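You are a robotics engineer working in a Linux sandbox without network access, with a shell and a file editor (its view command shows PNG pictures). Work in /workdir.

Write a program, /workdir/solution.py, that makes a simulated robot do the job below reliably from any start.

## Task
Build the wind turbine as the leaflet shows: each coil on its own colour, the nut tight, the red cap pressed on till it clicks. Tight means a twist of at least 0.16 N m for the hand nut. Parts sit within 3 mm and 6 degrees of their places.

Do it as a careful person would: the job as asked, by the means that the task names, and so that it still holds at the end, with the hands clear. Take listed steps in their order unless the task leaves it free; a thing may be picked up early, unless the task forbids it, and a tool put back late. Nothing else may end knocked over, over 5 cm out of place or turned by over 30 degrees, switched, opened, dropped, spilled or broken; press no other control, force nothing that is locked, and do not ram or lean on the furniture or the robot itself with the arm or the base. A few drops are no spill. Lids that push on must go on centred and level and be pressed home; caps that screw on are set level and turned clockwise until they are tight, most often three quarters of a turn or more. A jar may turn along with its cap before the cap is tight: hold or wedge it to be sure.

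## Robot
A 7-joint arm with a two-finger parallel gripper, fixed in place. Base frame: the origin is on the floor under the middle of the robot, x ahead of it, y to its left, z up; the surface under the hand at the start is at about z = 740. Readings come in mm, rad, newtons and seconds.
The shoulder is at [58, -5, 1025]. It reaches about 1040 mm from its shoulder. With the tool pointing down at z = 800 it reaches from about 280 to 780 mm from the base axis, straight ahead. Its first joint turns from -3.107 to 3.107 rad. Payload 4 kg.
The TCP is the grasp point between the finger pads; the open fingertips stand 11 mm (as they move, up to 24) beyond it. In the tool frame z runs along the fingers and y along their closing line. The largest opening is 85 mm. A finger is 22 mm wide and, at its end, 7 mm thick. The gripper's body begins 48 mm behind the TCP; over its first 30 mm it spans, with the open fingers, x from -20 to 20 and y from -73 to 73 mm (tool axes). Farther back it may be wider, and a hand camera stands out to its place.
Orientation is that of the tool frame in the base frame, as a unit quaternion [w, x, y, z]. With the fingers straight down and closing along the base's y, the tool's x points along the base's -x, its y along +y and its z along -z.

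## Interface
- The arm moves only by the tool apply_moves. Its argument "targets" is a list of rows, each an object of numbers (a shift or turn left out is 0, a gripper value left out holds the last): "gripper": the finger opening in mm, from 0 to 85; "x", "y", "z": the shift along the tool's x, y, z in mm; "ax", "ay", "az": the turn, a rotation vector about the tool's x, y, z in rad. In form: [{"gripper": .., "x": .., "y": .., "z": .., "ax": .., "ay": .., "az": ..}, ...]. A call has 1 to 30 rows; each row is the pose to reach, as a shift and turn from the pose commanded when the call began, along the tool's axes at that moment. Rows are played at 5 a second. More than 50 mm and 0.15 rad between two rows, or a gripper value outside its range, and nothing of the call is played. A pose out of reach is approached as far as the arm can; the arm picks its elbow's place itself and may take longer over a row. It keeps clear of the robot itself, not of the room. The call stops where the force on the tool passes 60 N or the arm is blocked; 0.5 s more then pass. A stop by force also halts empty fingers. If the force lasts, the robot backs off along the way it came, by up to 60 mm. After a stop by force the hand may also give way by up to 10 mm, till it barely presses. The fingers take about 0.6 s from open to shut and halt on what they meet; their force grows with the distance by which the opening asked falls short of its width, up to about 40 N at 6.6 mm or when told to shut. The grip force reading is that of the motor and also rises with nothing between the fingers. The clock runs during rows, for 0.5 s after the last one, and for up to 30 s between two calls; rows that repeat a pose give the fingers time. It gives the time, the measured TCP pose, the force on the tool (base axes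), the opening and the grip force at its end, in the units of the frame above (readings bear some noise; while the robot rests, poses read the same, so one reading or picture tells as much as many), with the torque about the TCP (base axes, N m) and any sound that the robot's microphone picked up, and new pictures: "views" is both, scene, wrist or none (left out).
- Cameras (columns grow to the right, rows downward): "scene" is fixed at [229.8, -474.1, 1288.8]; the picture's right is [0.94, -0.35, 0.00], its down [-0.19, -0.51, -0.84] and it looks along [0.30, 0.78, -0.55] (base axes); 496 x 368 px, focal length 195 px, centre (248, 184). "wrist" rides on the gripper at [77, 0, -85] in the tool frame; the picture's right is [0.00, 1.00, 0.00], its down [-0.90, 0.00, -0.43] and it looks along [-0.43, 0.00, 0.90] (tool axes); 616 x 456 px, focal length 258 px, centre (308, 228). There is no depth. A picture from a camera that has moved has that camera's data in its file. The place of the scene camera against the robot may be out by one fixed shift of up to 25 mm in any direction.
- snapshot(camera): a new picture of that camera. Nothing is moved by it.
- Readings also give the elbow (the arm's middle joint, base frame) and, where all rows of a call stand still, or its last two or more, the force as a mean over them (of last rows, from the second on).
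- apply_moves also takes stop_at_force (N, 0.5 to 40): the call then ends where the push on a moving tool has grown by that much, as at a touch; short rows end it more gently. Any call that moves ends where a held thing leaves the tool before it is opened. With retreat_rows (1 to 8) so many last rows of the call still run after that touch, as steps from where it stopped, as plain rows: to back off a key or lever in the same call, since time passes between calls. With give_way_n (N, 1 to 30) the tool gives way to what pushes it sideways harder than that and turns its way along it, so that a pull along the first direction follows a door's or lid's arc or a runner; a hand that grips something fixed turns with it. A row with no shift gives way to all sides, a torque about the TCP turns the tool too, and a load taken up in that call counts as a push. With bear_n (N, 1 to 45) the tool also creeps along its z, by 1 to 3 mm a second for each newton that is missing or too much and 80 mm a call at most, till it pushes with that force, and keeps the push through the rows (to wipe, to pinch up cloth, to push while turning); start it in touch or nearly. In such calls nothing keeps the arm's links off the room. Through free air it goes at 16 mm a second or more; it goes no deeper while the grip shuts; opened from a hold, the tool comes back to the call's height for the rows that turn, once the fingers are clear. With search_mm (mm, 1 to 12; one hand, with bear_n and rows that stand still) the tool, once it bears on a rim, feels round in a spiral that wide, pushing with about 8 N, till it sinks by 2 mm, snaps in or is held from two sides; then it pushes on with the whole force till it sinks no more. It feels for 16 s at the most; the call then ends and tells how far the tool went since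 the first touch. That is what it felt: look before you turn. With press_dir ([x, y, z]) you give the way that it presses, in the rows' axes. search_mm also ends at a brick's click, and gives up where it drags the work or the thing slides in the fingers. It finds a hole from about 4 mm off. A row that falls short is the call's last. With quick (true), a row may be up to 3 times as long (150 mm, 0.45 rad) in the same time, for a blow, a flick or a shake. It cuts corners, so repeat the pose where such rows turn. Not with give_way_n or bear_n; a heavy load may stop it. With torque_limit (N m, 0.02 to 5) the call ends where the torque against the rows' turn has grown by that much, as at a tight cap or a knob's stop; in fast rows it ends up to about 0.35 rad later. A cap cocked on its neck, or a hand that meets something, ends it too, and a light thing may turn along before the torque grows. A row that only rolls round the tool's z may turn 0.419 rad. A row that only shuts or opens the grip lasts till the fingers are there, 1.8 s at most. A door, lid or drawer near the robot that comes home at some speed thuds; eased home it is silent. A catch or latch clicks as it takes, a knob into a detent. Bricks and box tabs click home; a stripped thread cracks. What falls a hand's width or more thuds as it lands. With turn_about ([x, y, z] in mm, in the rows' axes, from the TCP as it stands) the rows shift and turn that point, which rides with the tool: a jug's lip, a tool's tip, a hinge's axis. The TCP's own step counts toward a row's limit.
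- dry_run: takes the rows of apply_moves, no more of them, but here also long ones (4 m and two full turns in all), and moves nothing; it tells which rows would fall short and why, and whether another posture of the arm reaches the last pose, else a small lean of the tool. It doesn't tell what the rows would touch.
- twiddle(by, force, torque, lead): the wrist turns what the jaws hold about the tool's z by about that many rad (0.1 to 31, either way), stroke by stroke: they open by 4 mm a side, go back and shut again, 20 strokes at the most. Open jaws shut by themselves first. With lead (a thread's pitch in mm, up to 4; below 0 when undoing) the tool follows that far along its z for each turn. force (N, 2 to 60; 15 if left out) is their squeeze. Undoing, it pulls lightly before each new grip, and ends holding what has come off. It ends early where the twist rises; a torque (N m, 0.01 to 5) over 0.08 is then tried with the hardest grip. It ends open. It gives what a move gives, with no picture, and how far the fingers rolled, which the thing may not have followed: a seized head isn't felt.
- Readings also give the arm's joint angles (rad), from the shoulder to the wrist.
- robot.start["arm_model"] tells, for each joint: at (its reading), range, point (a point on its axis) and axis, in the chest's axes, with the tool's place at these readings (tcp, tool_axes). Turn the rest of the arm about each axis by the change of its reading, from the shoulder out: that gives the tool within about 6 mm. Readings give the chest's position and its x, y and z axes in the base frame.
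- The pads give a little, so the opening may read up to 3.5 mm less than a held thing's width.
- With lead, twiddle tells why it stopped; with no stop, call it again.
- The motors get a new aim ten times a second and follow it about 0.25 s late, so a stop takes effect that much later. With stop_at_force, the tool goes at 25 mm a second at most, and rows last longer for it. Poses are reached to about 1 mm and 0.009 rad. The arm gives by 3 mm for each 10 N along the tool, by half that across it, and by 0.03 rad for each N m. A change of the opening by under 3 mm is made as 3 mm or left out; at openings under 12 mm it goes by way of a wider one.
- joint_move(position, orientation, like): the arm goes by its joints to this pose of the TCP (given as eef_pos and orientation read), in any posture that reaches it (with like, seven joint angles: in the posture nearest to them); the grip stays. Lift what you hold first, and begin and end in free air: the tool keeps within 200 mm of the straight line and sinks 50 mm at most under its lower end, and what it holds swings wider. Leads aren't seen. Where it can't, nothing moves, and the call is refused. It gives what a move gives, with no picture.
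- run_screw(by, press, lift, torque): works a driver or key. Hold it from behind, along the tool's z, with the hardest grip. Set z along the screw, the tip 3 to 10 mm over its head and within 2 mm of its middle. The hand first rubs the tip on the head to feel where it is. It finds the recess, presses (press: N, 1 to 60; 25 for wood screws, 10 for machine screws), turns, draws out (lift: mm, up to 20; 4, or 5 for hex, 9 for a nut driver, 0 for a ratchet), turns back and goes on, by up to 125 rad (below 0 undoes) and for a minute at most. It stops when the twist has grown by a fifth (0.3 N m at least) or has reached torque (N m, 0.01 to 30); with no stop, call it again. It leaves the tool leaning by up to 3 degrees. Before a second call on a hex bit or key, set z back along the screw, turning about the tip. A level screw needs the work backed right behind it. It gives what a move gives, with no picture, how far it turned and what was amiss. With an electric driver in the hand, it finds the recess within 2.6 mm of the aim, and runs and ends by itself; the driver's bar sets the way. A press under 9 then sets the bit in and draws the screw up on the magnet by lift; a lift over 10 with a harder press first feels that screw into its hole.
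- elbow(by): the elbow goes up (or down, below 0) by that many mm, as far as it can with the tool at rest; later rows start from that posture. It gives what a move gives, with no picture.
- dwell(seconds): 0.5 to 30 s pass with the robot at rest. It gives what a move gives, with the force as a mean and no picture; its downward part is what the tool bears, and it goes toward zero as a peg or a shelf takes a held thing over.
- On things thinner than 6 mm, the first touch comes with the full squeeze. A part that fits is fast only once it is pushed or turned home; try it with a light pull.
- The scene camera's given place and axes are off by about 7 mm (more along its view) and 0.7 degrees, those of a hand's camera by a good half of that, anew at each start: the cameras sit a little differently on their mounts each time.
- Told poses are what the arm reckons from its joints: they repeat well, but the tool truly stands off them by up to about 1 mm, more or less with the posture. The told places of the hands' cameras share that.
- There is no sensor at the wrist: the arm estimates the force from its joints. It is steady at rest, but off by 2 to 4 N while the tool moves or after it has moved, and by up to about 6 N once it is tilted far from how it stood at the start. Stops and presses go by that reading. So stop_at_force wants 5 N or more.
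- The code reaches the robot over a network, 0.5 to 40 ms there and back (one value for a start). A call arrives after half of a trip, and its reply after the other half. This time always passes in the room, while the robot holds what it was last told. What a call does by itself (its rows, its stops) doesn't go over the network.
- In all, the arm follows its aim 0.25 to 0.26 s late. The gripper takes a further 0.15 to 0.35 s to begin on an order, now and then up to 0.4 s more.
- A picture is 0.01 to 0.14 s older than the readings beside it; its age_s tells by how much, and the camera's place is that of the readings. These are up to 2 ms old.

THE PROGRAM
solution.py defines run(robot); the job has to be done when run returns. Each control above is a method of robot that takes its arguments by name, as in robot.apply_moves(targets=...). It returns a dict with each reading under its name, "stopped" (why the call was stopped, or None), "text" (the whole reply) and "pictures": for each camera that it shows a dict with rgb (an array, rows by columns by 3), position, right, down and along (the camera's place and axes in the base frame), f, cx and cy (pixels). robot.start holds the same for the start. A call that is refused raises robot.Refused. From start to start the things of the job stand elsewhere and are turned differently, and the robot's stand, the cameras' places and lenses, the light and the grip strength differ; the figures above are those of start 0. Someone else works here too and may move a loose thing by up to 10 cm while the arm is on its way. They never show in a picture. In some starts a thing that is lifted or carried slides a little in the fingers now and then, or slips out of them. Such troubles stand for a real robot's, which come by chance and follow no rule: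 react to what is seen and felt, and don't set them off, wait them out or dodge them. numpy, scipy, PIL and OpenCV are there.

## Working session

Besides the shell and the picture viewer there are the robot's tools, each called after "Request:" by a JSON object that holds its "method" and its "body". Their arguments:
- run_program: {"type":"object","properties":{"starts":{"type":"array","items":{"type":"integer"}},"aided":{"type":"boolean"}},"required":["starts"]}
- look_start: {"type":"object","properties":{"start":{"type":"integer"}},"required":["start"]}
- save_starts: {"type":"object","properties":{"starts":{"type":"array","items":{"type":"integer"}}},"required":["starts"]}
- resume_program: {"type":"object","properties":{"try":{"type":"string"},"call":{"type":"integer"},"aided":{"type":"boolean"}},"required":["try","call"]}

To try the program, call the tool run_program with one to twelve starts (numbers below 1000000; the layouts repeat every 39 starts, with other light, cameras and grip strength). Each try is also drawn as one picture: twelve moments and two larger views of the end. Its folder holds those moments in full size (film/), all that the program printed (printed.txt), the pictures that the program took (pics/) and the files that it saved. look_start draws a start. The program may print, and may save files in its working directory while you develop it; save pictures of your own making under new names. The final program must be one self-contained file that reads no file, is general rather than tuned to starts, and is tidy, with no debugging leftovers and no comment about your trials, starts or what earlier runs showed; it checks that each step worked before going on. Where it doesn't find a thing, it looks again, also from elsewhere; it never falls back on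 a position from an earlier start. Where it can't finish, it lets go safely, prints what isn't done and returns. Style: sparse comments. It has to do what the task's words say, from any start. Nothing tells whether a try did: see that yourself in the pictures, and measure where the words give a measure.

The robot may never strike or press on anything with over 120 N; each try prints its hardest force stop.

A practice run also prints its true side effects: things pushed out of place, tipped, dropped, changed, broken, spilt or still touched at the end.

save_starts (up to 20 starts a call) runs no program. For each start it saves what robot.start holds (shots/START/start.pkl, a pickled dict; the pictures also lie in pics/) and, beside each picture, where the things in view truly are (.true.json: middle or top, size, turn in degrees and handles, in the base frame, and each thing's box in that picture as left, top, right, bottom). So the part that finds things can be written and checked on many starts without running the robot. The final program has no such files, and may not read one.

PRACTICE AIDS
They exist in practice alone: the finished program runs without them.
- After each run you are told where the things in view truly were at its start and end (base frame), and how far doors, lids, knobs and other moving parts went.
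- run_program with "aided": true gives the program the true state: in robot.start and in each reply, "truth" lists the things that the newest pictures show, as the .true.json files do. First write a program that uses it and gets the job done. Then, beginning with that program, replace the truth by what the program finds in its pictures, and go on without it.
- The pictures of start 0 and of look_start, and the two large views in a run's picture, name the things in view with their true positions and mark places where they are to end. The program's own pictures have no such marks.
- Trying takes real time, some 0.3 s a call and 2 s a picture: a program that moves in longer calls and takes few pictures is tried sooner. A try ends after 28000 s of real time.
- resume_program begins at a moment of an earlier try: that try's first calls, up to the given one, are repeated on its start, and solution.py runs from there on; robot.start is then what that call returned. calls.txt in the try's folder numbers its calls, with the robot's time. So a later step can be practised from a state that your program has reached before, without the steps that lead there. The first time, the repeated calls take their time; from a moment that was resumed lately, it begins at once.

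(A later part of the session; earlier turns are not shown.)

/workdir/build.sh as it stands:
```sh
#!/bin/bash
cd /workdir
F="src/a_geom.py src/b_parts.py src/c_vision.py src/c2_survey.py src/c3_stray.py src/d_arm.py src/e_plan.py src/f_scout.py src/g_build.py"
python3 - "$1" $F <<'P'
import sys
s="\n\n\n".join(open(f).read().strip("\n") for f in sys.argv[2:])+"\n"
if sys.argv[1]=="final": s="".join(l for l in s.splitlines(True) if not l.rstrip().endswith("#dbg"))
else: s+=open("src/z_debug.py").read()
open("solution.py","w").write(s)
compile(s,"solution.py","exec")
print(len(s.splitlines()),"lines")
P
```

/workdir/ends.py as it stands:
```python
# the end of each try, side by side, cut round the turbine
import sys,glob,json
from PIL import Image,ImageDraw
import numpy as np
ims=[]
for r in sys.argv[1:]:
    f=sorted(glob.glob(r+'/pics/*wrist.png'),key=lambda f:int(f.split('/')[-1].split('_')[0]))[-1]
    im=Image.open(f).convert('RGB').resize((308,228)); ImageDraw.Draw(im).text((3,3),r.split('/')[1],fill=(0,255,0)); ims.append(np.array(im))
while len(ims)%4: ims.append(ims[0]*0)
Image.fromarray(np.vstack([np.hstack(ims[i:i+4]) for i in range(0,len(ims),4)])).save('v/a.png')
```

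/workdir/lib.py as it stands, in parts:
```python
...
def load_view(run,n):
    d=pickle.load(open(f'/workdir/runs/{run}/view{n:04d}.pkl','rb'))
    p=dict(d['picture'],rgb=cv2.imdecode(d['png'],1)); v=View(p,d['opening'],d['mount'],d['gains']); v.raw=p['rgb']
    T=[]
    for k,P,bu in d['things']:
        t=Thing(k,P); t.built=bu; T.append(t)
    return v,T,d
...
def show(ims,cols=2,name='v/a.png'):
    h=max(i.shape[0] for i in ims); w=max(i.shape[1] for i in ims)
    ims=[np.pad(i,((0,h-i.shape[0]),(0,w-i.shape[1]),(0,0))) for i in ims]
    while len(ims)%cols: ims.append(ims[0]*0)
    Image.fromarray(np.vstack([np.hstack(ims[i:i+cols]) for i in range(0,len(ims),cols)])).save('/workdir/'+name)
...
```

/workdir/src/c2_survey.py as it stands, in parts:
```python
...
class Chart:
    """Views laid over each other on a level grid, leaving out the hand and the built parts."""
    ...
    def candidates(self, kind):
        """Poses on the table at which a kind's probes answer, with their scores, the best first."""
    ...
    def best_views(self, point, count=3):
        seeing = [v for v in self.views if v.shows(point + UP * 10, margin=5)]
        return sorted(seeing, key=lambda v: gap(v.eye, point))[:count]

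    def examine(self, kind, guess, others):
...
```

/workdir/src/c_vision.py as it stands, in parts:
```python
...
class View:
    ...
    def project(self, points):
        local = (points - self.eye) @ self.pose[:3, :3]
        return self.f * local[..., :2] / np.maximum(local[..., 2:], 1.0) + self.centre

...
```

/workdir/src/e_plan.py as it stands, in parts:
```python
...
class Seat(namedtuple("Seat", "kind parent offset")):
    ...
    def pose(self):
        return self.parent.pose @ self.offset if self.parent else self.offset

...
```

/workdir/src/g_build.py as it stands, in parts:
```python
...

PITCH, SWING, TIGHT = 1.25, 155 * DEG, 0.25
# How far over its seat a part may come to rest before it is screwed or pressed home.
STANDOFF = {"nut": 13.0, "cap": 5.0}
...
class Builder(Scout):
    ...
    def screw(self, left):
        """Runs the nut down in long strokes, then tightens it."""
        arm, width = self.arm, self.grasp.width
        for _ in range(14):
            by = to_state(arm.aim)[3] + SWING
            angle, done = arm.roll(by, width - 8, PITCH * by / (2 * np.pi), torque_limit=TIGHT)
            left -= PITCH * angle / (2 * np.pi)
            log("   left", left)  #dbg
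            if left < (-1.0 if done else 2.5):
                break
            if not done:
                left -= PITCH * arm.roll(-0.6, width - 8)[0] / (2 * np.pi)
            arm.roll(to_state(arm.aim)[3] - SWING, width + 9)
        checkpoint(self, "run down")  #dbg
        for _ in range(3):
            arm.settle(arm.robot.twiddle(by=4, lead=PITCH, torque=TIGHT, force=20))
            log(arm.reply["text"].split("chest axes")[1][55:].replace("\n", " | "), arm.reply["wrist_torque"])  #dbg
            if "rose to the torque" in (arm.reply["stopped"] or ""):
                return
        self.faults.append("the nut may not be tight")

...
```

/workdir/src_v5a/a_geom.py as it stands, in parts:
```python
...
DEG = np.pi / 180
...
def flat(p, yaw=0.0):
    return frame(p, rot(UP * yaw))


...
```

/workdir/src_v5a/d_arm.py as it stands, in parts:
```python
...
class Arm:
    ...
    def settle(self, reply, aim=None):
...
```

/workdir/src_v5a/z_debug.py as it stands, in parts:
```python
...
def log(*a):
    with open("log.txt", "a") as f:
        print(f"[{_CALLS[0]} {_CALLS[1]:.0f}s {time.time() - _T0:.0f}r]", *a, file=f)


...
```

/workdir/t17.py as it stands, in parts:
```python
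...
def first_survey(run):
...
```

Request:
{"method": "resume_program", "body": {"try": "024_start24", "call": 499}}

```text
start 24: the program ran to its end; ended at 1117 s after 5 calls; force stops 0; side effects: none; picture: runs/026_start24/film.png
truly, at the start (base frame, mm): turbine base middle [697.0, 100.0, 864.0], turned -90.0 degrees; red coil middle [569.0, 382.0, 748.0], turned -9.0 degrees; yellow coil middle [600.0, 227.0, 748.0], turned 22.0 degrees; blue coil middle [503.0, 183.0, 748.0], turned 70.0 degrees; red coil middle [474.0, 308.0, 748.0], turned -107.0 degrees; yellow coil middle [501.0, 121.0, 748.0], turned 167.0 degrees; blue coil middle [538.0, 252.0, 748.0], turned -101.0 degrees; ball bearing middle [516.0, 441.0, 746.0], turned -62.0 degrees; magnet disc middle [744.0, 310.0, 753.0], turned -84.0 degrees; wind scoop middle [446.0, 20.0, 775.0], turned 148.0 degrees; wind scoop middle [460.0, -102.0, 775.0], turned -95.0 degrees; wind scoop middle [546.0, -331.0, 775.0], turned 113.0 degrees; wind scoop middle [523.0, -55.0, 775.0], turned -95.0 degrees; wind scoop middle [554.0, -200.0, 775.0], turned -74.0 degrees; wind scoop middle [666.0, -306.0, 775.0], turned -32.0 degrees; pegged disc middle [719.0, -122.0, 751.0], turned -28.0 degrees
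truly, at the end (base frame, mm): turbine base middle [698.0, 69.0, 864.0], turned -92.0 degrees; ball bearing middle [691.0, 69.0, 942.0], turned -124.0 degrees; magnet disc middle [692.0, 69.0, 793.0], turned 27.0 degrees; wind scoop middle [739.0, 51.0, 888.0], turned -33.0 degrees; wind scoop middle [653.0, 36.0, 888.0], turned -153.0 degrees; wind scoop middle [644.0, 86.0, 823.0], turned 148.0 degrees; wind scoop middle [683.0, 119.0, 888.0], turned 87.0 degrees; pegged disc middle [692.0, 69.0, 859.0], turned 27.0 degrees; cover disc middle [691.0, 68.0, 924.0], turned 27.0 degrees; brass collar middle [692.0, 69.0, 954.0], turned 36.0 degrees; hand nut middle [691.0, 69.0, 968.0], turned 143.0 degrees; rain cap middle [484.0, -223.0, 750.0], turned 162.0 degrees; leaflet middle [969.0, 123.0, 873.0], turned -87.0 degrees
0.25 ingers rolled: 0.017 | strokes: 2 | stopped: the twist at the wrist rose to the torque asked for 45.4
0.3 ingers rolled: 0.017 | strokes: 2 | stopped: the twist at the wrist rose to the torque asked for 45.4
0.35 ingers rolled: 0.017 | strokes: 2 | stopped: the twist at the wrist rose to the torque asked for 45.4
0.42 ingers rolled: 0.017 | strokes: 2 | stopped: the twist at the wrist rose to the torque asked for 45.4
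0.5 ingers rolled: 0.506 | strokes: 1 45.4
```

```bash
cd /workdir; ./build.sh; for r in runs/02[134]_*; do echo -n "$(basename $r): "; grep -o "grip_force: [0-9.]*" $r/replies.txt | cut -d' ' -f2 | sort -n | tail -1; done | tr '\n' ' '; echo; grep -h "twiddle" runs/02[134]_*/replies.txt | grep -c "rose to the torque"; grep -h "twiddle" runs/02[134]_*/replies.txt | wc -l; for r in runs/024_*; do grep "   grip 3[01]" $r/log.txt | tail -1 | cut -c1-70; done
```

```text
2023 lines
021_start0: 40.1 021_start10: 30.0 021_start14: 32.2 021_start3: 40.9 021_start5: 41.6 021_start6: 35.1 021_start8: 33.1 021_start9: 20.6 023_start11: 34.1 023_start12: 23.2 023_start18: 35.3 023_start19: 36.1 023_start43: 39.4 023_start5: 41.2 023_start7: 21.3 023_start9: 20.4 024_start20: 31.1 024_start21: 40.9 024_start22: 24.3 024_start23: 23.5 024_start24: 23.1 024_start25: 36.7 024_start26: 36.0 024_start27: 33.2 
22
27
[590 1237s 1194r]    grip 31.3 30.1 [-0.8  1.2  1.4]
[347 663s 785r]    grip 31.3 39.8 [ 1.   0.1 -0.8]
[489 1012s 1445r]    grip 30.7 19.2 [-0.8  0.4 -0.3]
[345 650s 712r]    grip 31.2 18.7 [-0.7  0.5  2.4]
[471 916s 974r]    grip 30.4 18.2 [-1.6 -0.4  1.6]
[347 653s 755r]    grip 30.7 36.4 [ 0.1 -0.7  1.6]
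[393 804s 889r]    grip 30.4 35.1 [0.5 2.2 2.3]
[371 711s 765r]    grip 31.2 25.2 [-0.7  1.3 -0.2]
```

```bash
cd /workdir; grep "twiddle" runs/02[134]_*/replies.txt | grep -v "rose to the torque" | sed -E 's/clock.*chest axes: \[\[[^|]*//' | cut -c1-220; for r in $(grep -l "twiddle" runs/02[134]_*/replies.txt | xargs grep -c twiddle | grep -v ":1$" | cut -d/ -f2); do echo == $r; grep -E "down [789]|down 1[0-9]|roll|fingers|ingers" runs/$r/log.txt | grep -v "roll -" | sed -E 's/ [0-9]+s [0-9]+r\]/]/' | cut -c1-120 | tail -14; cat runs/$r/printed.txt; done
```

```text
runs/021_start10/replies.txt:423 twiddle {'by': 4, 'lead': 1.25, 'torque': 0.25, 'force': 20} | fingers rolled: 3.997 | strokes: 3
runs/021_start10/replies.txt:424 twiddle {'by': 4, 'lead': 1.25, 'torque': 0.25, 'force': 20} | fingers rolled: 3.997 | strokes: 3
runs/021_start14/replies.txt:412 twiddle {'by': 4, 'lead': 1.25, 'torque': 0.25, 'force': 20} | fingers rolled: 3.997 | strokes: 3
runs/023_start9/replies.txt:394 twiddle {'by': 4, 'lead': 1.25, 'torque': 0.25, 'force': 20} | fingers rolled: 3.997 | strokes: 3
runs/023_start9/replies.txt:395 twiddle {'by': 4, 'lead': 1.25, 'torque': 0.25, 'force': 20} | fingers rolled: 3.997 | strokes: 2
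== 021_start10
[406]    down 7.4 [-1.5  0.1 -1.8] [-0.3, -2.32, 7.26, 0.53, -0.44, 0.08]
[408]    roll 3.97 False 1.2 [539.04 150.02 992.25] [-2.8  2.2 -2.5] [-0.36, -0.52, 0.08] 30.4
[411]    roll 5.41 False 1.96 [539.54 150.22 992.05] [-1.7  2.2 -2.3] [-0.15, -0.48, 0.19] 30.4
[414]    roll 5.41 True 5.41 [539.34 150.32 990.85] [-2.2  0.2 -1.9] [-0.11, -0.34, 0.06] 31.1
[416]    roll 5.41 True 5.42 [539.04 149.82 989.45] [-3.3 -3.  -3.1] [-0.09, -0.37, 0.13] 30.4
[418]    roll 5.41 True 5.42 [539.44 150.02 988.25] [-1.   0.1 -1.7] [-0.11, -0.21, -0.09] 30.8
[420]    roll 5.41 True 5.41 [539.34 150.32 987.45] [-2.3 -0.7 -2.1] [-0.04, -0.25, 0.1] 31.1
[422]    roll 5.41 False 2.41 [539.24 149.82 986.85] [-2.2  1.1 -1.8] [-0.02, -0.33, -0.14] 30.4
[423] ingers rolled: 3.997 | strokes: 3 [-0.11, -0.47, -0.06]
[424] ingers rolled: 3.997 | strokes: 3 [-0.23, -0.42, 0.02]
[425] ingers rolled: 3.386 | strokes: 4 | stopped: the twist at the wrist rose to the torque asked for [-0.21, -0.21, 0.
The turbine is built.
== 021_start14
[394]    down 8.28 [ 1.9  1.8 -0.3] [1.15, 0.52, 8.28, 0.13, -0.4, 0.16]
[396]    roll 0.27 True 0.26 [640.27 101.17 993.46] [5.8 2.5 0.5] [0.21, -0.29, -0.04] 30.8
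[398]    roll 5.41 True 5.41 [639.37 100.67 991.76] [2.6 1.1 0.1] [0.29, -0.13, -0.25] 30.8
[400]    roll 5.41 False 0.97 [639.77 101.37 991.96] [0.1 1.2 0.6] [0.07, -0.19, -0.16] 31.2
[403]    roll 5.41 True 5.41 [639.57 100.57 990.36] [-1.4 -3.5 -1. ] [0.23, -0.09, -0.24] 30.4
[405]    roll 5.41 True 5.42 [639.67 100.57 988.96] [-2.8 -2.6  1.3] [0.13, -0.29, -0.11] 31.2
[407]    roll 5.41 True 5.41 [639.77 100.67 987.96] [-0.9 -2.6 -0.7] [0.22, -0.02, -0.18] 30.8
[409]    roll 5.41 True 5.41 [639.67 100.77 986.96] [ 0.2 -0.3  0.7] [0.2, 0.01, -0.14] 30.4
[411]    roll 5.41 False 2.26 [639.77 100.97 986.56] [ 1.  -0.5 -0.8] [0.2, -0.03, -0.15] 31.2
[412] ingers rolled: 3.997 | strokes: 3 [0.23, -0.47, -0.09]
[413] ingers rolled: 3.368 | strokes: 4 | stopped: the twist at the wrist rose to the torque asked for [0.33, -0.13, -0.
The turbine is built.
== 023_start9
[378]    down 7.89 [ 0.6 -1.2  1.6] [-1.92, 0.31, 7.89, -0.41, -0.51, 0.06]
[380]    roll 2.37 True 2.37 [640.47   0.62 992.69] [-0.3 -0.4  0.6] [0.19, -0.09, 0.25] 30.4
[382]    roll 5.41 True 5.41 [640.07   0.42 991.19] [ 0.9 -1.4 -0.7] [0.2, 0.0, 0.16] 31.1
[384]    roll 5.41 True 5.41 [639.97   0.22 989.89] [-0.1 -3.1  0.9] [0.38, -0.07, -0.04] 31.1
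[386]    roll 5.41 False 0.34 [640.27   0.62 990.69] [2.4 1.1 0. ] [0.08, 0.28, -0.02] 30.4
[388]    roll 0.26 True 0.27 [640.77   0.22 990.79] [-0.2  0.   0. ] [0.11, 0.04, 0.03] 40.3
[389]    roll 5.41 True 5.41 [640.17   0.42 989.49] [ 1.6 -0.4 -0.5] [0.16, 0.16, 0.18] 31.1
[391]    roll 5.41 True 5.41 [639.97   0.32 987.99] [ 2.  -0.4  0. ] [0.15, 0.32, -0.04] 30.4
[393]    roll 5.41 False 3.97 [640.27   0.62 987.09] [ 1.4 -0.7  0.1] [0.05, 0.16, 0.14] 30.4
[394] ingers rolled: 3.997 | strokes: 3 [-0.05, 0.28, 0.04]
[395] ingers rolled: 3.997 | strokes: 2 [0.22, 0.08, 0.11]
[396] ingers rolled: 1.972 | strokes: 3 | stopped: the twist at the wrist rose to the torque asked for [0.17, 0.06, 0.03
The turbine is built.
```

```bash
cd /workdir; python3 - <<'E'
def sub(p,a,b):
    s=open(p).read(); assert s.count(a)==1,(p,a,s.count(a)); open(p,'w').write(s.replace(a,b))
sub('src/g_build.py','PITCH, SWING, TIGHT = 1.25, 155 * DEG, 0.25\n','PITCH, SWING = 1.25, 155 * DEG\nSNUG, TIGHT = 0.25, 0.3  # N m\n')
sub('src/g_build.py','torque_limit=TIGHT','torque_limit=SNUG')
sub('src/g_build.py','        for _ in range(3):\n            arm.settle(arm.robot.twiddle','        for _ in range(8):\n            arm.settle(arm.robot.twiddle')
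E
./build.sh; rm -rf src_v5b; cp -r src src_v5b
cat > ev3.sh <<'E'
#!/bin/bash
# only the notable events
for r in "$@"; do echo "== $r $(cat $r/printed.txt)"; grep -E "TROUBLE|DOUBT|HEARD|PULL|SURVEY missing \{'|Error|ingers|down +(-?[4-9]|[1-9][0-9])\.|reach|plan .* inf" $r/log.txt | sed -E 's/stopped in row/row/; s/; the commanded.*//; s/ [0-9]+s ([0-9]+r)\]/]/; s/(down [0-9.]+) .*/\1/; s/ \| strokes.*torque asked.*/ tight/; s/ \| strokes.*//; s/(DOUBT [a-z ]+).*/\1/; s/TROUBLE /!/' | cut -c1-70 | tr '\n' ' '; echo; done
E
chmod +x ev3.sh
```

```text
2024 lines
```

Request:
{"method": "run_program", "body": {"starts": [39,40,41,42,45,47,49,61], "aided": true}}

```text
start 39: the program ran to its end; ended at 831 s after 424 calls; force stops 0; side effects: none; picture: runs/027_start39/film.png
truly, at the start (base frame, mm): turbine base middle [647.0, 150.0, 864.0], turned -90.0 degrees; red coil middle [494.0, 191.0, 748.0], turned 74.0 degrees; yellow coil middle [488.0, 40.0, 748.0], turned 64.0 degrees; blue coil middle [521.0, 354.0, 748.0], turned -26.0 degrees; red coil middle [417.0, 327.0, 748.0], turned -100.0 degrees; yellow coil middle [508.0, 114.0, 748.0], turned -76.0 degrees; blue coil middle [549.0, 424.0, 748.0], turned 11.0 degrees; ball bearing middle [429.0, 102.0, 746.0], turned -163.0 degrees; magnet disc middle [685.0, 368.0, 753.0], turned -92.0 degrees; wind scoop middle [413.0, 28.0, 775.0], turned -102.0 degrees; wind scoop middle [483.0, -151.0, 775.0], turned -83.0 degrees; wind scoop middle [396.0, -229.0, 775.0], turned 82.0 degrees; wind scoop middle [411.0, -59.0, 775.0], turned -10.0 degrees; wind scoop middle [605.0, -281.0, 775.0], turned 173.0 degrees; wind scoop middle [506.0, -246.0, 775.0], turned 24.0 degrees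; pegged disc middle [668.0, -76.0, 751.0], turned -43.0 degrees
truly, at the end (base frame, mm): turbine base middle [647.0, 150.0, 864.0], turned -90.0 degrees; magnet disc middle [640.0, 150.0, 793.0], turned -90.0 degrees; wind scoop middle [629.0, 200.0, 888.0], turned 90.0 degrees; wind scoop middle [592.0, 165.0, 823.0], turned 151.0 degrees; pegged disc middle [640.0, 151.0, 859.0], turned 30.0 degrees; cover disc middle [641.0, 151.0, 924.0], turned 151.0 degrees; ball bearing middle [640.0, 151.0, 942.0], turned 40.0 degrees; hand nut middle [640.0, 150.0, 968.0], turned -131.0 degrees; rain cap middle [640.0, 150.0, 988.0], turned -177.0 degrees
The turbine is built.

start 40: the program ran to its end; ended at 937 s after 451 calls; force stops 0; side effects: none; picture: runs/027_start40/film.png
truly, at the start (base frame, mm): turbine base middle [597.0, 200.0, 864.0], turned -90.0 degrees; red coil middle [415.0, 298.0, 748.0], turned -70.0 degrees; yellow coil middle [357.0, 360.0, 748.0], turned 93.0 degrees; blue coil middle [375.0, 133.0, 748.0], turned -74.0 degrees; red coil middle [475.0, 424.0, 748.0], turned 99.0 degrees; yellow coil middle [344.0, -93.0, 748.0], turned -83.0 degrees; blue coil middle [725.0, 186.0, 748.0], turned -5.0 degrees; ball bearing middle [422.0, 356.0, 746.0], turned -174.0 degrees; magnet disc middle [622.0, 417.0, 753.0], turned -79.0 degrees; wind scoop middle [375.0, 12.0, 775.0], turned 106.0 degrees; wind scoop middle [598.0, -280.0, 775.0], turned -121.0 degrees; wind scoop middle [431.0, -145.0, 775.0], turned -29.0 degrees; wind scoop middle [461.0, 51.0, 775.0], turned -86.0 degrees; wind scoop middle [449.0, 204.0, 775.0], turned 163.0 degrees; wind scoop middle [453.0, -292.0, 775.0], turned -69.0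 degrees; pegged disc middle [626.0, -33.0, 751.0], turned 47.0 degrees
truly, at the end (base frame, mm): turbine base middle [597.0, 200.0, 864.0], turned -90.0 degrees; magnet disc middle [591.0, 200.0, 793.0], turned -89.0 degrees; wind scoop middle [554.0, 166.0, 888.0], turned -149.0 degrees; wind scoop middle [579.0, 249.0, 888.0], turned 91.0 degrees; wind scoop middle [542.0, 215.0, 823.0], turned 151.0 degrees; pegged disc middle [591.0, 200.0, 859.0], turned 31.0 degrees; cover disc middle [590.0, 201.0, 924.0], turned 30.0 degrees; ball bearing middle [590.0, 201.0, 942.0], turned -154.0 degrees; brass collar middle [591.0, 200.0, 954.0], turned 61.0 degrees; hand nut middle [590.0, 200.0, 968.0], turned -46.0 degrees; rain cap middle [590.0, 200.0, 988.0], turned -60.0 degrees
The turbine is built.

start 41: the program ran to its end; ended at 994 s after 488 calls; force stops 0; side effects: none; picture: runs/027_start41/film.png
truly, at the start (base frame, mm): turbine base middle [647.0, 0.0, 864.0], turned -90.0 degrees; red coil middle [421.0, 74.0, 748.0], turned 37.0 degrees; yellow coil middle [547.0, 207.0, 748.0], turned -7.0 degrees; blue coil middle [424.0, -3.0, 748.0], turned 91.0 degrees; red coil middle [439.0, 309.0, 748.0], turned -29.0 degrees; yellow coil middle [450.0, -229.0, 748.0], turned -163.0 degrees; blue coil middle [514.0, 281.0, 748.0], turned -30.0 degrees; ball bearing middle [468.0, 209.0, 746.0], turned -113.0 degrees; magnet disc middle [692.0, 236.0, 753.0], turned -79.0 degrees; wind scoop middle [439.0, -105.0, 775.0], turned -168.0 degrees; wind scoop middle [434.0, -367.0, 775.0], turned -175.0 degrees; wind scoop middle [616.0, -456.0, 775.0], turned -54.0 degrees; wind scoop middle [511.0, -149.0, 775.0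], turned -86.0 degrees; wind scoop middle [515.0, -268.0, 775.0], turned -96.0 degrees; wind scoop middle [462.0, -442.0, 775.0], turned 60.0 degrees; pegged disc middle [672.0, -251.0, 751.0], turned -50.0 degrees
truly, at the end (base frame, mm): turbine base middle [647.0, 0.0, 864.0], turned -90.0 degrees; ball bearing middle [641.0, 0.0, 942.0], turned -164.0 degrees; magnet disc middle [640.0, 0.0, 793.0], turned -90.0 degrees; wind scoop middle [604.0, -34.0, 888.0], turned -151.0 degrees; wind scoop middle [689.0, -16.0, 888.0], turned -31.0 degrees; wind scoop middle [651.0, -50.0, 823.0], turned -90.0 degrees; wind scoop middle [592.0, 15.0, 823.0], turned 150.0 degrees; pegged disc middle [640.0, 0.0, 859.0], turned 150.0 degrees; cover disc middle [640.0, 0.0, 924.0], turned -91.0 degrees; brass collar middle [640.0, 0.0, 954.0], turned -164.0 degrees; hand nut middle [640.0, 0.0, 968.0], turned 34.0 degrees; rain cap middle [640.0, 0.0, 988.0], turned -107.0 degrees
The turbine is built.

start 42: the program ran to its end; ended at 904 s after 437 calls; force stops 0; side effects: none; picture: runs/027_start42/film.png
truly, at the start (base frame, mm): turbine base middle [597.0, 150.0, 864.0], turned -90.0 degrees; red coil middle [365.0, 389.0, 748.0], turned 159.0 degrees; yellow coil middle [381.0, 308.0, 748.0], turned -52.0 degrees; blue coil middle [461.0, 226.0, 748.0], turned -79.0 degrees; red coil middle [431.0, 406.0, 748.0], turned -162.0 degrees; yellow coil middle [441.0, 105.0, 748.0], turned 20.0 degrees; blue coil middle [459.0, 302.0, 748.0], turned -79.0 degrees; ball bearing middle [348.0, 118.0, 746.0], turned 131.0 degrees; magnet disc middle [605.0, 360.0, 753.0], turned -73.0 degrees; wind scoop middle [375.0, 10.0, 775.0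], turned -43.0 degrees; wind scoop middle [390.0, -92.0, 775.0], turned -78.0 degrees; wind scoop middle [437.0, -227.0, 775.0], turned 171.0 degrees; wind scoop middle [455.0, 24.0, 775.0], turned -105.0 degrees; wind scoop middle [459.0, -130.0, 775.0], turned -92.0 degrees; wind scoop middle [547.0, -262.0, 775.0], turned -162.0 degrees; pegged disc middle [609.0, -93.0, 751.0], turned -34.0 degrees
truly, at the end (base frame, mm): turbine base middle [689.0, 118.0, 864.0], turned -91.0 degrees; magnet disc middle [681.0, 118.0, 793.0], turned -91.0 degrees; wind scoop middle [645.0, 84.0, 888.0], turned -150.0 degrees; wind scoop middle [633.0, 133.0, 823.0], turned 149.0 degrees; wind scoop middle [692.0, 69.0, 823.0], turned -91.0 degrees; pegged disc middle [682.0, 118.0, 859.0], turned 149.0 degrees; cover disc middle [681.0, 118.0, 924.0], turned 29.0 degrees
The turbine is built.

start 45: the program ran to its end; ended at 923 s after 462 calls; force stops 0; side effects: none; picture: runs/027_start45/film.png
truly, at the start (base frame, mm): turbine base middle [727.0, 31.0, 864.0], turned -92.0 degrees; red coil middle [472.0, 357.0, 748.0], turned 106.0 degrees; yellow coil middle [572.0, 27.0, 748.0], turned 26.0 degrees; blue coil middle [502.0, 68.0, 748.0], turned -10.0 degrees; red coil middle [534.0, 310.0, 748.0], turned -167.0 degrees; yellow coil middle [489.0, 5.0, 748.0], turned -88.0 degrees; blue coil middle [504.0, 150.0, 748.0], turned 17.0 degrees; ball bearing middle [811.0, 404.0, 746.0], turned -139.0 degrees; magnet disc middle [705.0, 260.0, 753.0], turned -73.0 degrees; wind scoop middle [445.0, -114.0, 775.0], turned 147.0 degrees; wind scoop middle [474.0, -238.0, 775.0], turned -31.0 degrees; wind scoop middle [679.0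, -369.0, 775.0], turned 71.0 degrees; wind scoop middle [536.0, -72.0, 775.0], turned -138.0 degrees; wind scoop middle [562.0, -206.0, 775.0], turned -108.0 degrees; wind scoop middle [574.0, -431.0, 775.0], turned 73.0 degrees; pegged disc middle [697.0, -171.0, 751.0], turned 180.0 degrees
truly, at the end (base frame, mm): turbine base middle [699.0, 29.0, 864.0], turned -94.0 degrees; ball bearing middle [692.0, 30.0, 942.0], turned 157.0 degrees; magnet disc middle [692.0, 30.0, 793.0], turned -95.0 degrees; wind scoop middle [653.0, 0.0, 888.0], turned -154.0 degrees; wind scoop middle [698.0, -19.0, 823.0], turned -95.0 degrees; wind scoop middle [646.0, 50.0, 823.0], turned 145.0 degrees; pegged disc middle [692.0, 31.0, 859.0], turned 145.0 degrees; cover disc middle [692.0, 31.0, 924.0], turned -95.0 degrees; hand nut middle [692.0, 30.0, 968.0], turned -81.0 degrees; rain cap middle [692.0, 30.0, 988.0], turned 44.0 degrees
The turbine is built.

start 47: the program ran to its end; ended at 1014 s after 489 calls; force stops 0; side effects: none; picture: runs/027_start47/film.png
truly, at the start (base frame, mm): turbine base middle [725.0, 182.0, 864.0], turned -180.0 degrees; red coil middle [459.0, 315.0, 748.0], turned 133.0 degrees; yellow coil middle [469.0, 453.0, 748.0], turned 62.0 degrees; blue coil middle [542.0, 95.0, 748.0], turned -89.0 degrees; red coil middle [572.0, 288.0, 748.0], turned -99.0 degrees; yellow coil middle [480.0, 101.0, 748.0], turned 106.0 degrees; blue coil middle [598.0, 489.0, 748.0], turned 31.0 degrees; ball bearing middle [550.0, 402.0, 746.0], turned 0.0 degrees; magnet disc middle [748.0, 421.0, 753.0], turned -91.0 degrees; wind scoop middle [518.0, 186.0, 775.0], turned -130.0 degrees; wind scoop middle [568.0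, -264.0, 775.0], turned 100.0 degrees; wind scoop middle [506.0, -147.0, 775.0], turned -91.0 degrees; wind scoop middle [565.0, 9.0, 775.0], turned -86.0 degrees; wind scoop middle [567.0, -90.0, 775.0], turned -100.0 degrees; wind scoop middle [501.0, 10.0, 775.0], turned -88.0 degrees; pegged disc middle [725.0, -54.0, 751.0], turned -49.0 degrees
truly, at the end (base frame, mm): turbine base middle [670.0, 166.0, 864.0], turned -177.0 degrees; magnet disc middle [670.0, 173.0, 793.0], turned -176.0 degrees; wind scoop middle [622.0, 158.0, 823.0], turned -175.0 degrees; wind scoop middle [681.0, 222.0, 823.0], turned 64.0 degrees; wind scoop middle [633.0, 208.0, 888.0], turned 124.0 degrees; pegged disc middle [670.0, 173.0, 859.0], turned -55.0 degrees; cover disc middle [670.0, 173.0, 924.0], turned -55.0 degrees; ball bearing middle [670.0, 173.0, 942.0], turned -159.0 degrees; brass collar middle [670.0, 173.0, 954.0], turned -49.0 degrees; hand nut middle [670.0, 173.0, 968.0], turned -152.0 degrees; rain cap middle [670.0, 173.0, 988.0], turned 120.0 degrees
The turbine is built.

start 49: the program ran to its end; ended at 3762 s after 1165 calls; force stops 0; side effects: none; picture: runs/027_start49/film.png
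truly, at the start (base frame, mm): turbine base middle [547.0, 150.0, 864.0], turned -90.0 degrees; red coil middle [398.0, 531.0, 748.0], turned -107.0 degrees; yellow coil middle [382.0, 299.0, 748.0], turned -82.0 degrees; blue coil middle [354.0, 371.0, 748.0], turned -81.0 degrees; red coil middle [317.0, 230.0, 748.0], turned -61.0 degrees; yellow coil middle [366.0, 123.0, 748.0], turned -77.0 degrees; blue coil middle [296.0, 310.0, 748.0], turned -135.0 degrees; ball bearing middle [415.0, -7.0, 746.0], turned -10.0 degrees; magnet disc middle [569.0, 371.0, 753.0], turned -60.0 degrees; wind scoop middle [327.0, 11.0, 775.0], turned 143.0 degrees; wind scoop middle [318.0, -170.0, 775.0], turned -176.0 degrees; wind scoop middle [408.0, -309.0, 775.0], turned 98.0 degrees; wind scoop middle [329.0, -98.0, 775.0], turned 47.0 degrees; wind scoop middle [408.0, -77.0, 775.0], turned -92.0 degrees; wind scoop middle [415.0, -191.0, 775.0], turned -94.0 degrees; pegged disc middle [568.0, -95.0, 751.0], turned -33.0 degrees
truly, at the end (base frame, mm): turbine base middle [547.0, 150.0, 864.0], turned -90.0 degrees; red coil middle [398.0, 531.0, 748.0], turned -107.0 degrees; yellow coil middle [484.0, 150.0, 766.0], turned -52.0 degrees; blue coil middle [567.0, 198.0, 766.0], turned -92.0 degrees; red coil middle [512.0, 198.0, 766.0], turned -21.0 degrees; yellow coil middle [596.0, 151.0, 766.0], turned -37.0 degrees; blue coil middle [512.0, 102.0, 766.0], turned 165.0 degrees; ball bearing middle [415.0, -7.0, 746.0], turned -10.0 degrees; magnet disc middle [506.0, -419.0, 753.0], turned 60.0 degrees; wind scoop middle [327.0, 11.0, 775.0], turned 143.0 degrees; wind scoop middle [318.0, -170.0, 775.0], turned -176.0 degrees; wind scoop middle [408.0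, -309.0, 775.0], turned 98.0 degrees; wind scoop middle [329.0, -98.0, 775.0], turned 47.0 degrees; wind scoop middle [408.0, -77.0, 775.0], turned -92.0 degrees; wind scoop middle [415.0, -191.0, 775.0], turned -94.0 degrees; pegged disc middle [697.0, -203.0, 751.0], turned -30.0 degrees
Not done: stopped, since there is no way to bring a red coil to its place; not built in: 2 x bearing, 1 x bush, 1 x nut, 1 x cap, 6 x scoop, 1 x magnet disc, 1 x pegged disc, 1 x cover disc, 1 x red coil

start 61: the program ran to its end; ended at 942 s after 461 calls; force stops 0; side effects: none; picture: runs/027_start61/film.png
truly, at the start (base frame, mm): turbine base middle [647.0, 50.0, 864.0], turned -90.0 degrees; red coil middle [442.0, 264.0, 748.0], turned 159.0 degrees; yellow coil middle [506.0, 13.0, 748.0], turned -102.0 degrees; blue coil middle [423.0, 199.0, 748.0], turned -59.0 degrees; red coil middle [422.0, 378.0, 748.0], turned 20.0 degrees; yellow coil middle [416.0, 55.0, 748.0], turned -85.0 degrees; blue coil middle [534.0, 291.0, 748.0], turned 83.0 degrees; ball bearing middle [490.0, 360.0, 746.0], turned 1.0 degrees; magnet disc middle [684.0, 258.0, 753.0], turned -74.0 degrees; wind scoop middle [430.0, -86.0, 775.0], turned -117.0 degrees; wind scoop middle [511.0, -129.0, 775.0], turned -95.0 degrees; wind scoop middle [455.0, -425.0, 775.0], turned -116.0 degrees; wind scoop middle [516.0, -262.0, 775.0], turned -44.0 degrees; wind scoop middle [538.0, -402.0, 775.0], turned 147.0 degrees; wind scoop middle [661.0, -405.0, 775.0], turned 25.0 degrees; pegged disc middle [677.0, -156.0, 751.0], turned 110.0 degrees
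truly, at the end (base frame, mm): turbine base middle [647.0, 50.0, 864.0], turned -90.0 degrees; magnet disc middle [639.0, 50.0, 793.0], turned -91.0 degrees; wind scoop middle [688.0, 34.0, 888.0], turned -32.0 degrees; wind scoop middle [601.0, 16.0, 888.0], turned -151.0 degrees; wind scoop middle [650.0, 1.0, 823.0], turned -91.0 degrees; wind scoop middle [591.0, 65.0, 823.0], turned 150.0 degrees; pegged disc middle [639.0, 50.0, 859.0], turned 149.0 degrees; cover disc middle [639.0, 50.0, 924.0], turned 149.0 degrees; hand nut middle [640.0, 50.0, 968.0], turned -131.0 degrees; rain cap middle [640.0, 50.0, 988.0], turned -63.0 degrees
The turbine is built.
```

```bash
cd /workdir; ./ev3.sh runs/027_start{39,40,41,42,45,47,61}; grep -E "plan |TROUBLE|placed|SURVEY|found red|SUSPECT|stray" runs/027_start49/log.txt | sed -E 's/ [0-9]+s [0-9]+r\]/]/; s/placed (.*) \[.*\]/placed \1/' | cut -c1-130 | head -60; OMP_NUM_THREADS=1 python3 ends.py runs/027*
```

```text
== runs/027_start39 The turbine is built.
[354]    down 25.83 [362]    down 8.36 [379] ingers rolled: 0.035 tight [382] plan cap 0 inf None [418] HEARD snap 
== runs/027_start40 The turbine is built.
[349] plan nut 0 inf None [377]    down 27.21 [382]    down 8.75 [414] ingers rolled: 3.997 [415] ingers rolled: 3.997 [416] ingers rolled: 3.997 [417] ingers rolled: 2.094 tight [432]    down 10.18 [445] HEARD snap 
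== runs/027_start41 The turbine is built.
[105] DOUBT red coil  [105] !something has been moved  [380] plan nut 0 inf None [408]    down 8.76 [434] ingers rolled: 0.035 tight [437] plan cap 0 inf None [466]    down 10.11 [482] HEARD snap 
== runs/027_start42 The turbine is built.
[22] !the pictures of the base do not agree  [27] !the arm fell short on its way  [390]    down 27.3 [395]    down 9.0 [412] ingers rolled: 0.017 tight [427]    down 9.99 [432] HEARD snap 
== runs/027_start45 The turbine is built.
[37] PULL [-29.97  -1.43  -0.  ] [286] plan scoop 0 inf None [369] plan nut 0 inf None [398]    down 26.82 [406]    down 9.12 [433] ingers rolled: 0.035 tight [456] HEARD snap 
== runs/027_start47 The turbine is built.
[40] DOUBT yellow coil  [40] !something has been moved  [196] PULL [-57.7  -16.46  -0.  ] [222] plan magnet disc 0 inf None [442]    down 7.43 [459] ingers rolled: 0.017 tight [482] HEARD snap 
== runs/027_start61 The turbine is built.
[138] DOUBT bearing  [138] !something has been moved  [350]    down 10.85 [387]    down 27.03 [392]    down 8.4 [415] ingers rolled: 0.017 tight [418] plan cap 0 inf None [455] HEARD snap 
[37] SURVEY missing {'cover disc': 1, 'red coil': 1}
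[37]    found red coil [316.57 228.53 739.86] -0.0 1.0
[37] SUSPECT cover disc [291.   123.   761.64] 7
[46]    stray cover disc free 0.1 [287.95 120.13 764.8 ] 11 -> 0.03 [287.42 121.11 751.36] 0 527
[46] SUSPECT cover disc [315.   300.   761.64] 7
[57]    stray cover disc free 0.12 [303.91 302.24 763.63] 7 -> 0.06 [303.1  301.79 751.36] 0 576
[57] SUSPECT cover disc [474.    81.   761.64] 7
[68]    stray cover disc free 0.08 [474.25  81.77 761.71] 7 -> 0.07 [474.1   82.2  769.36] 0 766
[68] SUSPECT cover disc [548.63 145.92 769.36] 0
[80]    stray cover disc free 0.13 [547.7  146.71 765.33] 1 -> 0.07 [547.48 146.79 769.36] 0 700
[80] SUSPECT cover disc [900.   177.   761.64] 7
[91]    stray cover disc free 0.13 [891.87 184.72 782.09] 10 -> 0.09 [890.89 185.19 751.36] 0 706
[91] SUSPECT red coil [732.   282.   757.86] 90
[102]    stray red coil free 0.01 [733.78 288.63 771.63] 24 -> 0.0 [733.78 288.63 747.86] 0 275
[102] SUSPECT red coil [517.63 210.92 775.86] 90
[114]    stray red coil free 0.26 [507.95 201.27 767.2 ] 47 -> 0.12 [508.59 201.17 775.86] 90 324
[114] SUSPECT red coil [557.63  92.92 775.86] 90
[125]    stray red coil free 0.28 [563.02  97.   763.39] 32 -> 0.15 [563.57  95.17 765.86] 0 275
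[125] SUSPECT red coil [575.63  90.92 775.86] 90
[136]    stray red coil free 0.25 [570.32  96.35 764.47] 28 -> 0.14 [571.97  96.53 765.86] 0 275
[136] SUSPECT red coil [298.   228.   757.86] 90
[147]    stray red coil free 0.96 [316.42 228.75 747.65] 2 -> 0.96 [316.42 228.75 747.65] 2 105
[147] plan yellow coil 0 12.6 [18, 18]
[163]    placed yellow coil 0.96 55
[163] plan yellow coil 0 12.9 [18, 18]
[179]    placed yellow coil 0.89 55
[179] plan blue coil 0 12.6 [0, 0]
[195]    placed blue coil 0.9 55
[195] plan blue coil 0 12.8 [18, 18]
[211]    placed blue coil 0.8 55
[211] plan red coil 0 12.6 [18, 18]
[228]    placed red coil 0.84 55
[228] TROUBLE no red coil was found 
[251] SURVEY missing {'cover disc': 1, 'red coil': 1}
[251]    placed red coil 0.21 165
[251] SUSPECT cover disc [539.93 202.76 779.12] 7
[262]    stray cover disc free 0.12 [533.83 200.98 779.42] 10 -> 0.09 [534.17 199.98 768.85] 0 576
[262] SUSPECT cover disc [996.   498.   761.64] 7
[262]    stray cover disc free 0.0 [996.   498.   761.64] 7 -> 0.0 [996.   498.   751.36] 0 0
[262] SUSPECT cover disc [565.57 370.36 759.36] 0
[274]    stray cover disc free 0.46 [568.7  370.49 754.32] 0 -> 0.46 [568.7  370.49 754.32] 0 340
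[274] SUSPECT cover disc [966.   144.   761.64] 7
[282]    stray cover disc free 0.16 [977.46 154.46 777.06] 11 -> 0.06 [977.79 154.99 751.36] 0 424
[282] SUSPECT cover disc [975.   369.   761.64] 7
[282]    stray cover disc free 0.0 [975.   369.   761.64] 7 -> 0.0 [975.   369.   751.36] 0 0
[282] SUSPECT red coil [559.93  98.76 765.35] 0
[293]    stray red coil free 0.32 [564.31  99.63 758.24] 19 -> 0.32 [564.31  99.63 758.24] 19 249
[293] SUSPECT red coil [493.93 206.76 765.35] 0
[306]    stray red coil free 1.0 [507.69 197.52 759.25] 21 -> 1.0 [507.69 197.52 759.25] 21 43
[306] SUSPECT red coil [529.93 206.76 775.35] 90
[317]    stray red coil free 0.84 [515.73 199.74 760.01] 26 -> 0.84 [515.73 199.74 760.01] 26 109
[317] SUSPECT red coil [519.93 176.76 775.35] 90
[329]    stray red coil free 0.47 [514.13 189.77 761.59] 47 -> 0.47 [514.13 189.77 761.59] 47 131
[329] SUSPECT red coil [798.   292.   757.86] 90
[340]    stray red coil free 0.11 [805.91 302.99 758.19] 61 -> 0.07 [804.58 300.94 757.86] 90 337
[340] TROUBLE no red coil was found 
[372] SURVEY missing {'cover disc': 1, 'red coil': 1}
[372]    placed red coil 0.22 165
[372] SUSPECT cover disc [533.7  154.92 778.99] 7
[383]    stray cover disc free 0.26 [541.01 148.8  764.91] 1 -> 0.12 [539.82 148.84 768.72] 0 504
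```

View /workdir/v/a.png

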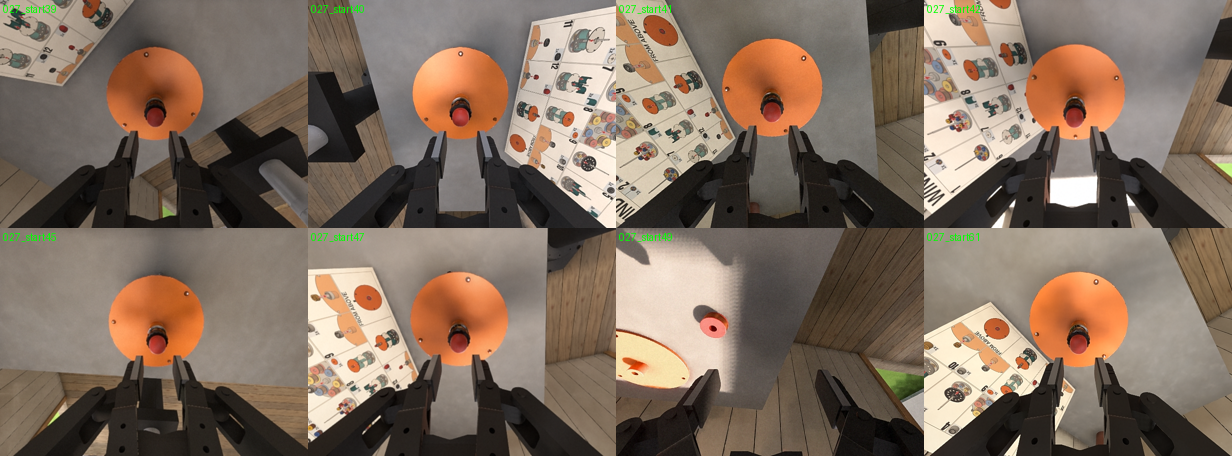

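```bash
cd /workdir; cat > t19.py <<'E'
from t17 import *
run='027_start49'; V,T=first_survey(run); base=[t for t in T if t.built]
ch=Chart(V,base[0].at[2])
d=load_view(run,12)[2]
for kind,at in (('red coil',[398,531,740]),('cover disc',None)):
    for g,s in itertools.islice(ch.candidates(kind),4):
        f=ch.examine(kind,g,base); print(kind,g[:3,3],round(s,2),'->',f.pose[:3,3],round(f.quality,2),f.count)
f=ch.examine('red coil',flat([398,531,740]),base); print(f.pose[:3,3],f.quality,f.count)
vs=ch.best_views(np.array([480,560,740.]),4); print(d['gains'],[v.eye.round() for v in vs])
for v in vs:
    u=v.project(np.array([[398+12,531,756.],[398+30,531,740],[560,600,745]])).astype(int); print([v.raw[min(y,455),min(x,615)].tolist() for x,y in u.clip(0)])
show([v.raw for v in vs],2)
E
OMP_NUM_THREADS=1 python3 t19.py
```

```text
Traceback (most recent call last):
  File "/workdir/t19.py", line 4, in <module>
    d=load_view(run,12)[2]
      ~~~~~~~~~^^^^^^^^
  File "/workdir/lib.py", line 8, in load_view
    d=pickle.load(open(f'/workdir/runs/{run}/view{n:04d}.pkl','rb'))
                  ~~~~^^^^^^^^^^^^^^^^^^^^^^^^^^^^^^^^^^^^^^^^^^^^^
FileNotFoundError: [Errno 2] No such file or directory: '/workdir/runs/027_start49/view0012.pkl'
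```

View /workdir/v/a.png

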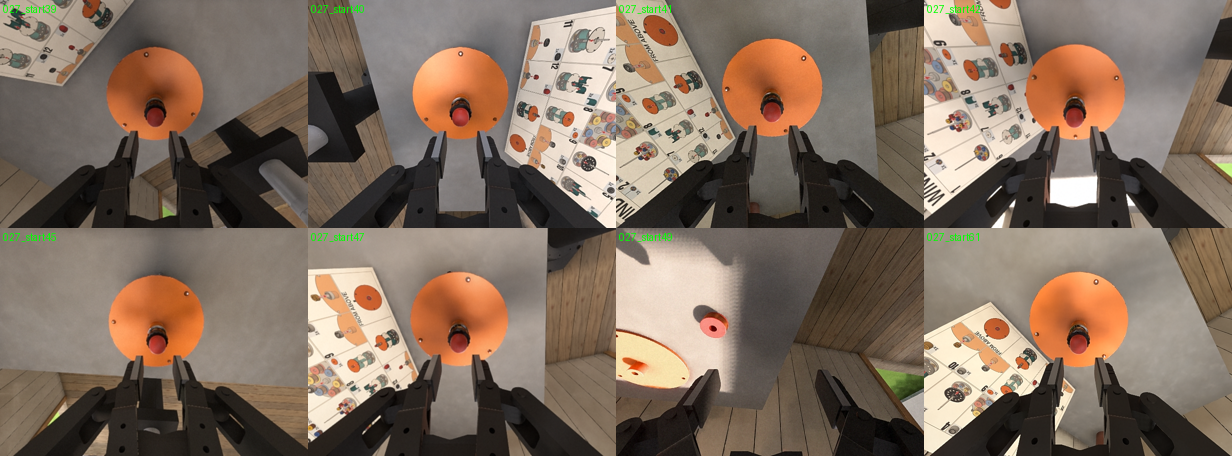

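```bash
cd /workdir; sed -i 's/^d=load_view(run,12)\[2\]/d=load_view(run,46)[2]/' t19.py; OMP_NUM_THREADS=1 python3 t19.py
```

```text
red coil [316.5  228.   739.86] 1.4 -> [316.57 228.53 739.86] 1.0 110
red coil [549.   655.5  739.86] 1.17 -> [550.34 652.14 739.86] 0.33 86
red coil [511.5  198.   739.86] 1.08 -> [507.   193.5  739.86] 0.0 0
red coil [568.5  100.5  739.86] 1.07 -> [564.    96.   739.86] 0.0 0
cover disc [544.5  654.   739.86] 0.58 -> [543.93 657.74 739.86] 0.47 284
cover disc [862.5  762.   739.86] 0.5 -> [862.8  760.14 739.86] 0.17 158
cover disc [427.5  162.   739.86] 0.49 -> [431.01 159.25 739.86] 0.09 347
cover disc [ 418.5  -609.    739.86] 0.48 -> [ 415.33 -604.89  739.86] 0.22 158
[398.07 529.02 740.  ] 0.734294 110
[1.13 1.23 1.32] [array([ 403.,  449., 1143.]), array([ 622.,  448., 1144.]), array([ 403.,  199., 1143.]), array([ 622.,  198., 1144.])]
[[254, 191, 177], [255, 241, 224], [253, 250, 214]]
[[248, 232, 219], [220, 203, 190], [243, 234, 192]]
[[250, 185, 169], [241, 225, 208], [247, 243, 205]]
[[251, 205, 190], [248, 233, 216], [242, 228, 181]]
```

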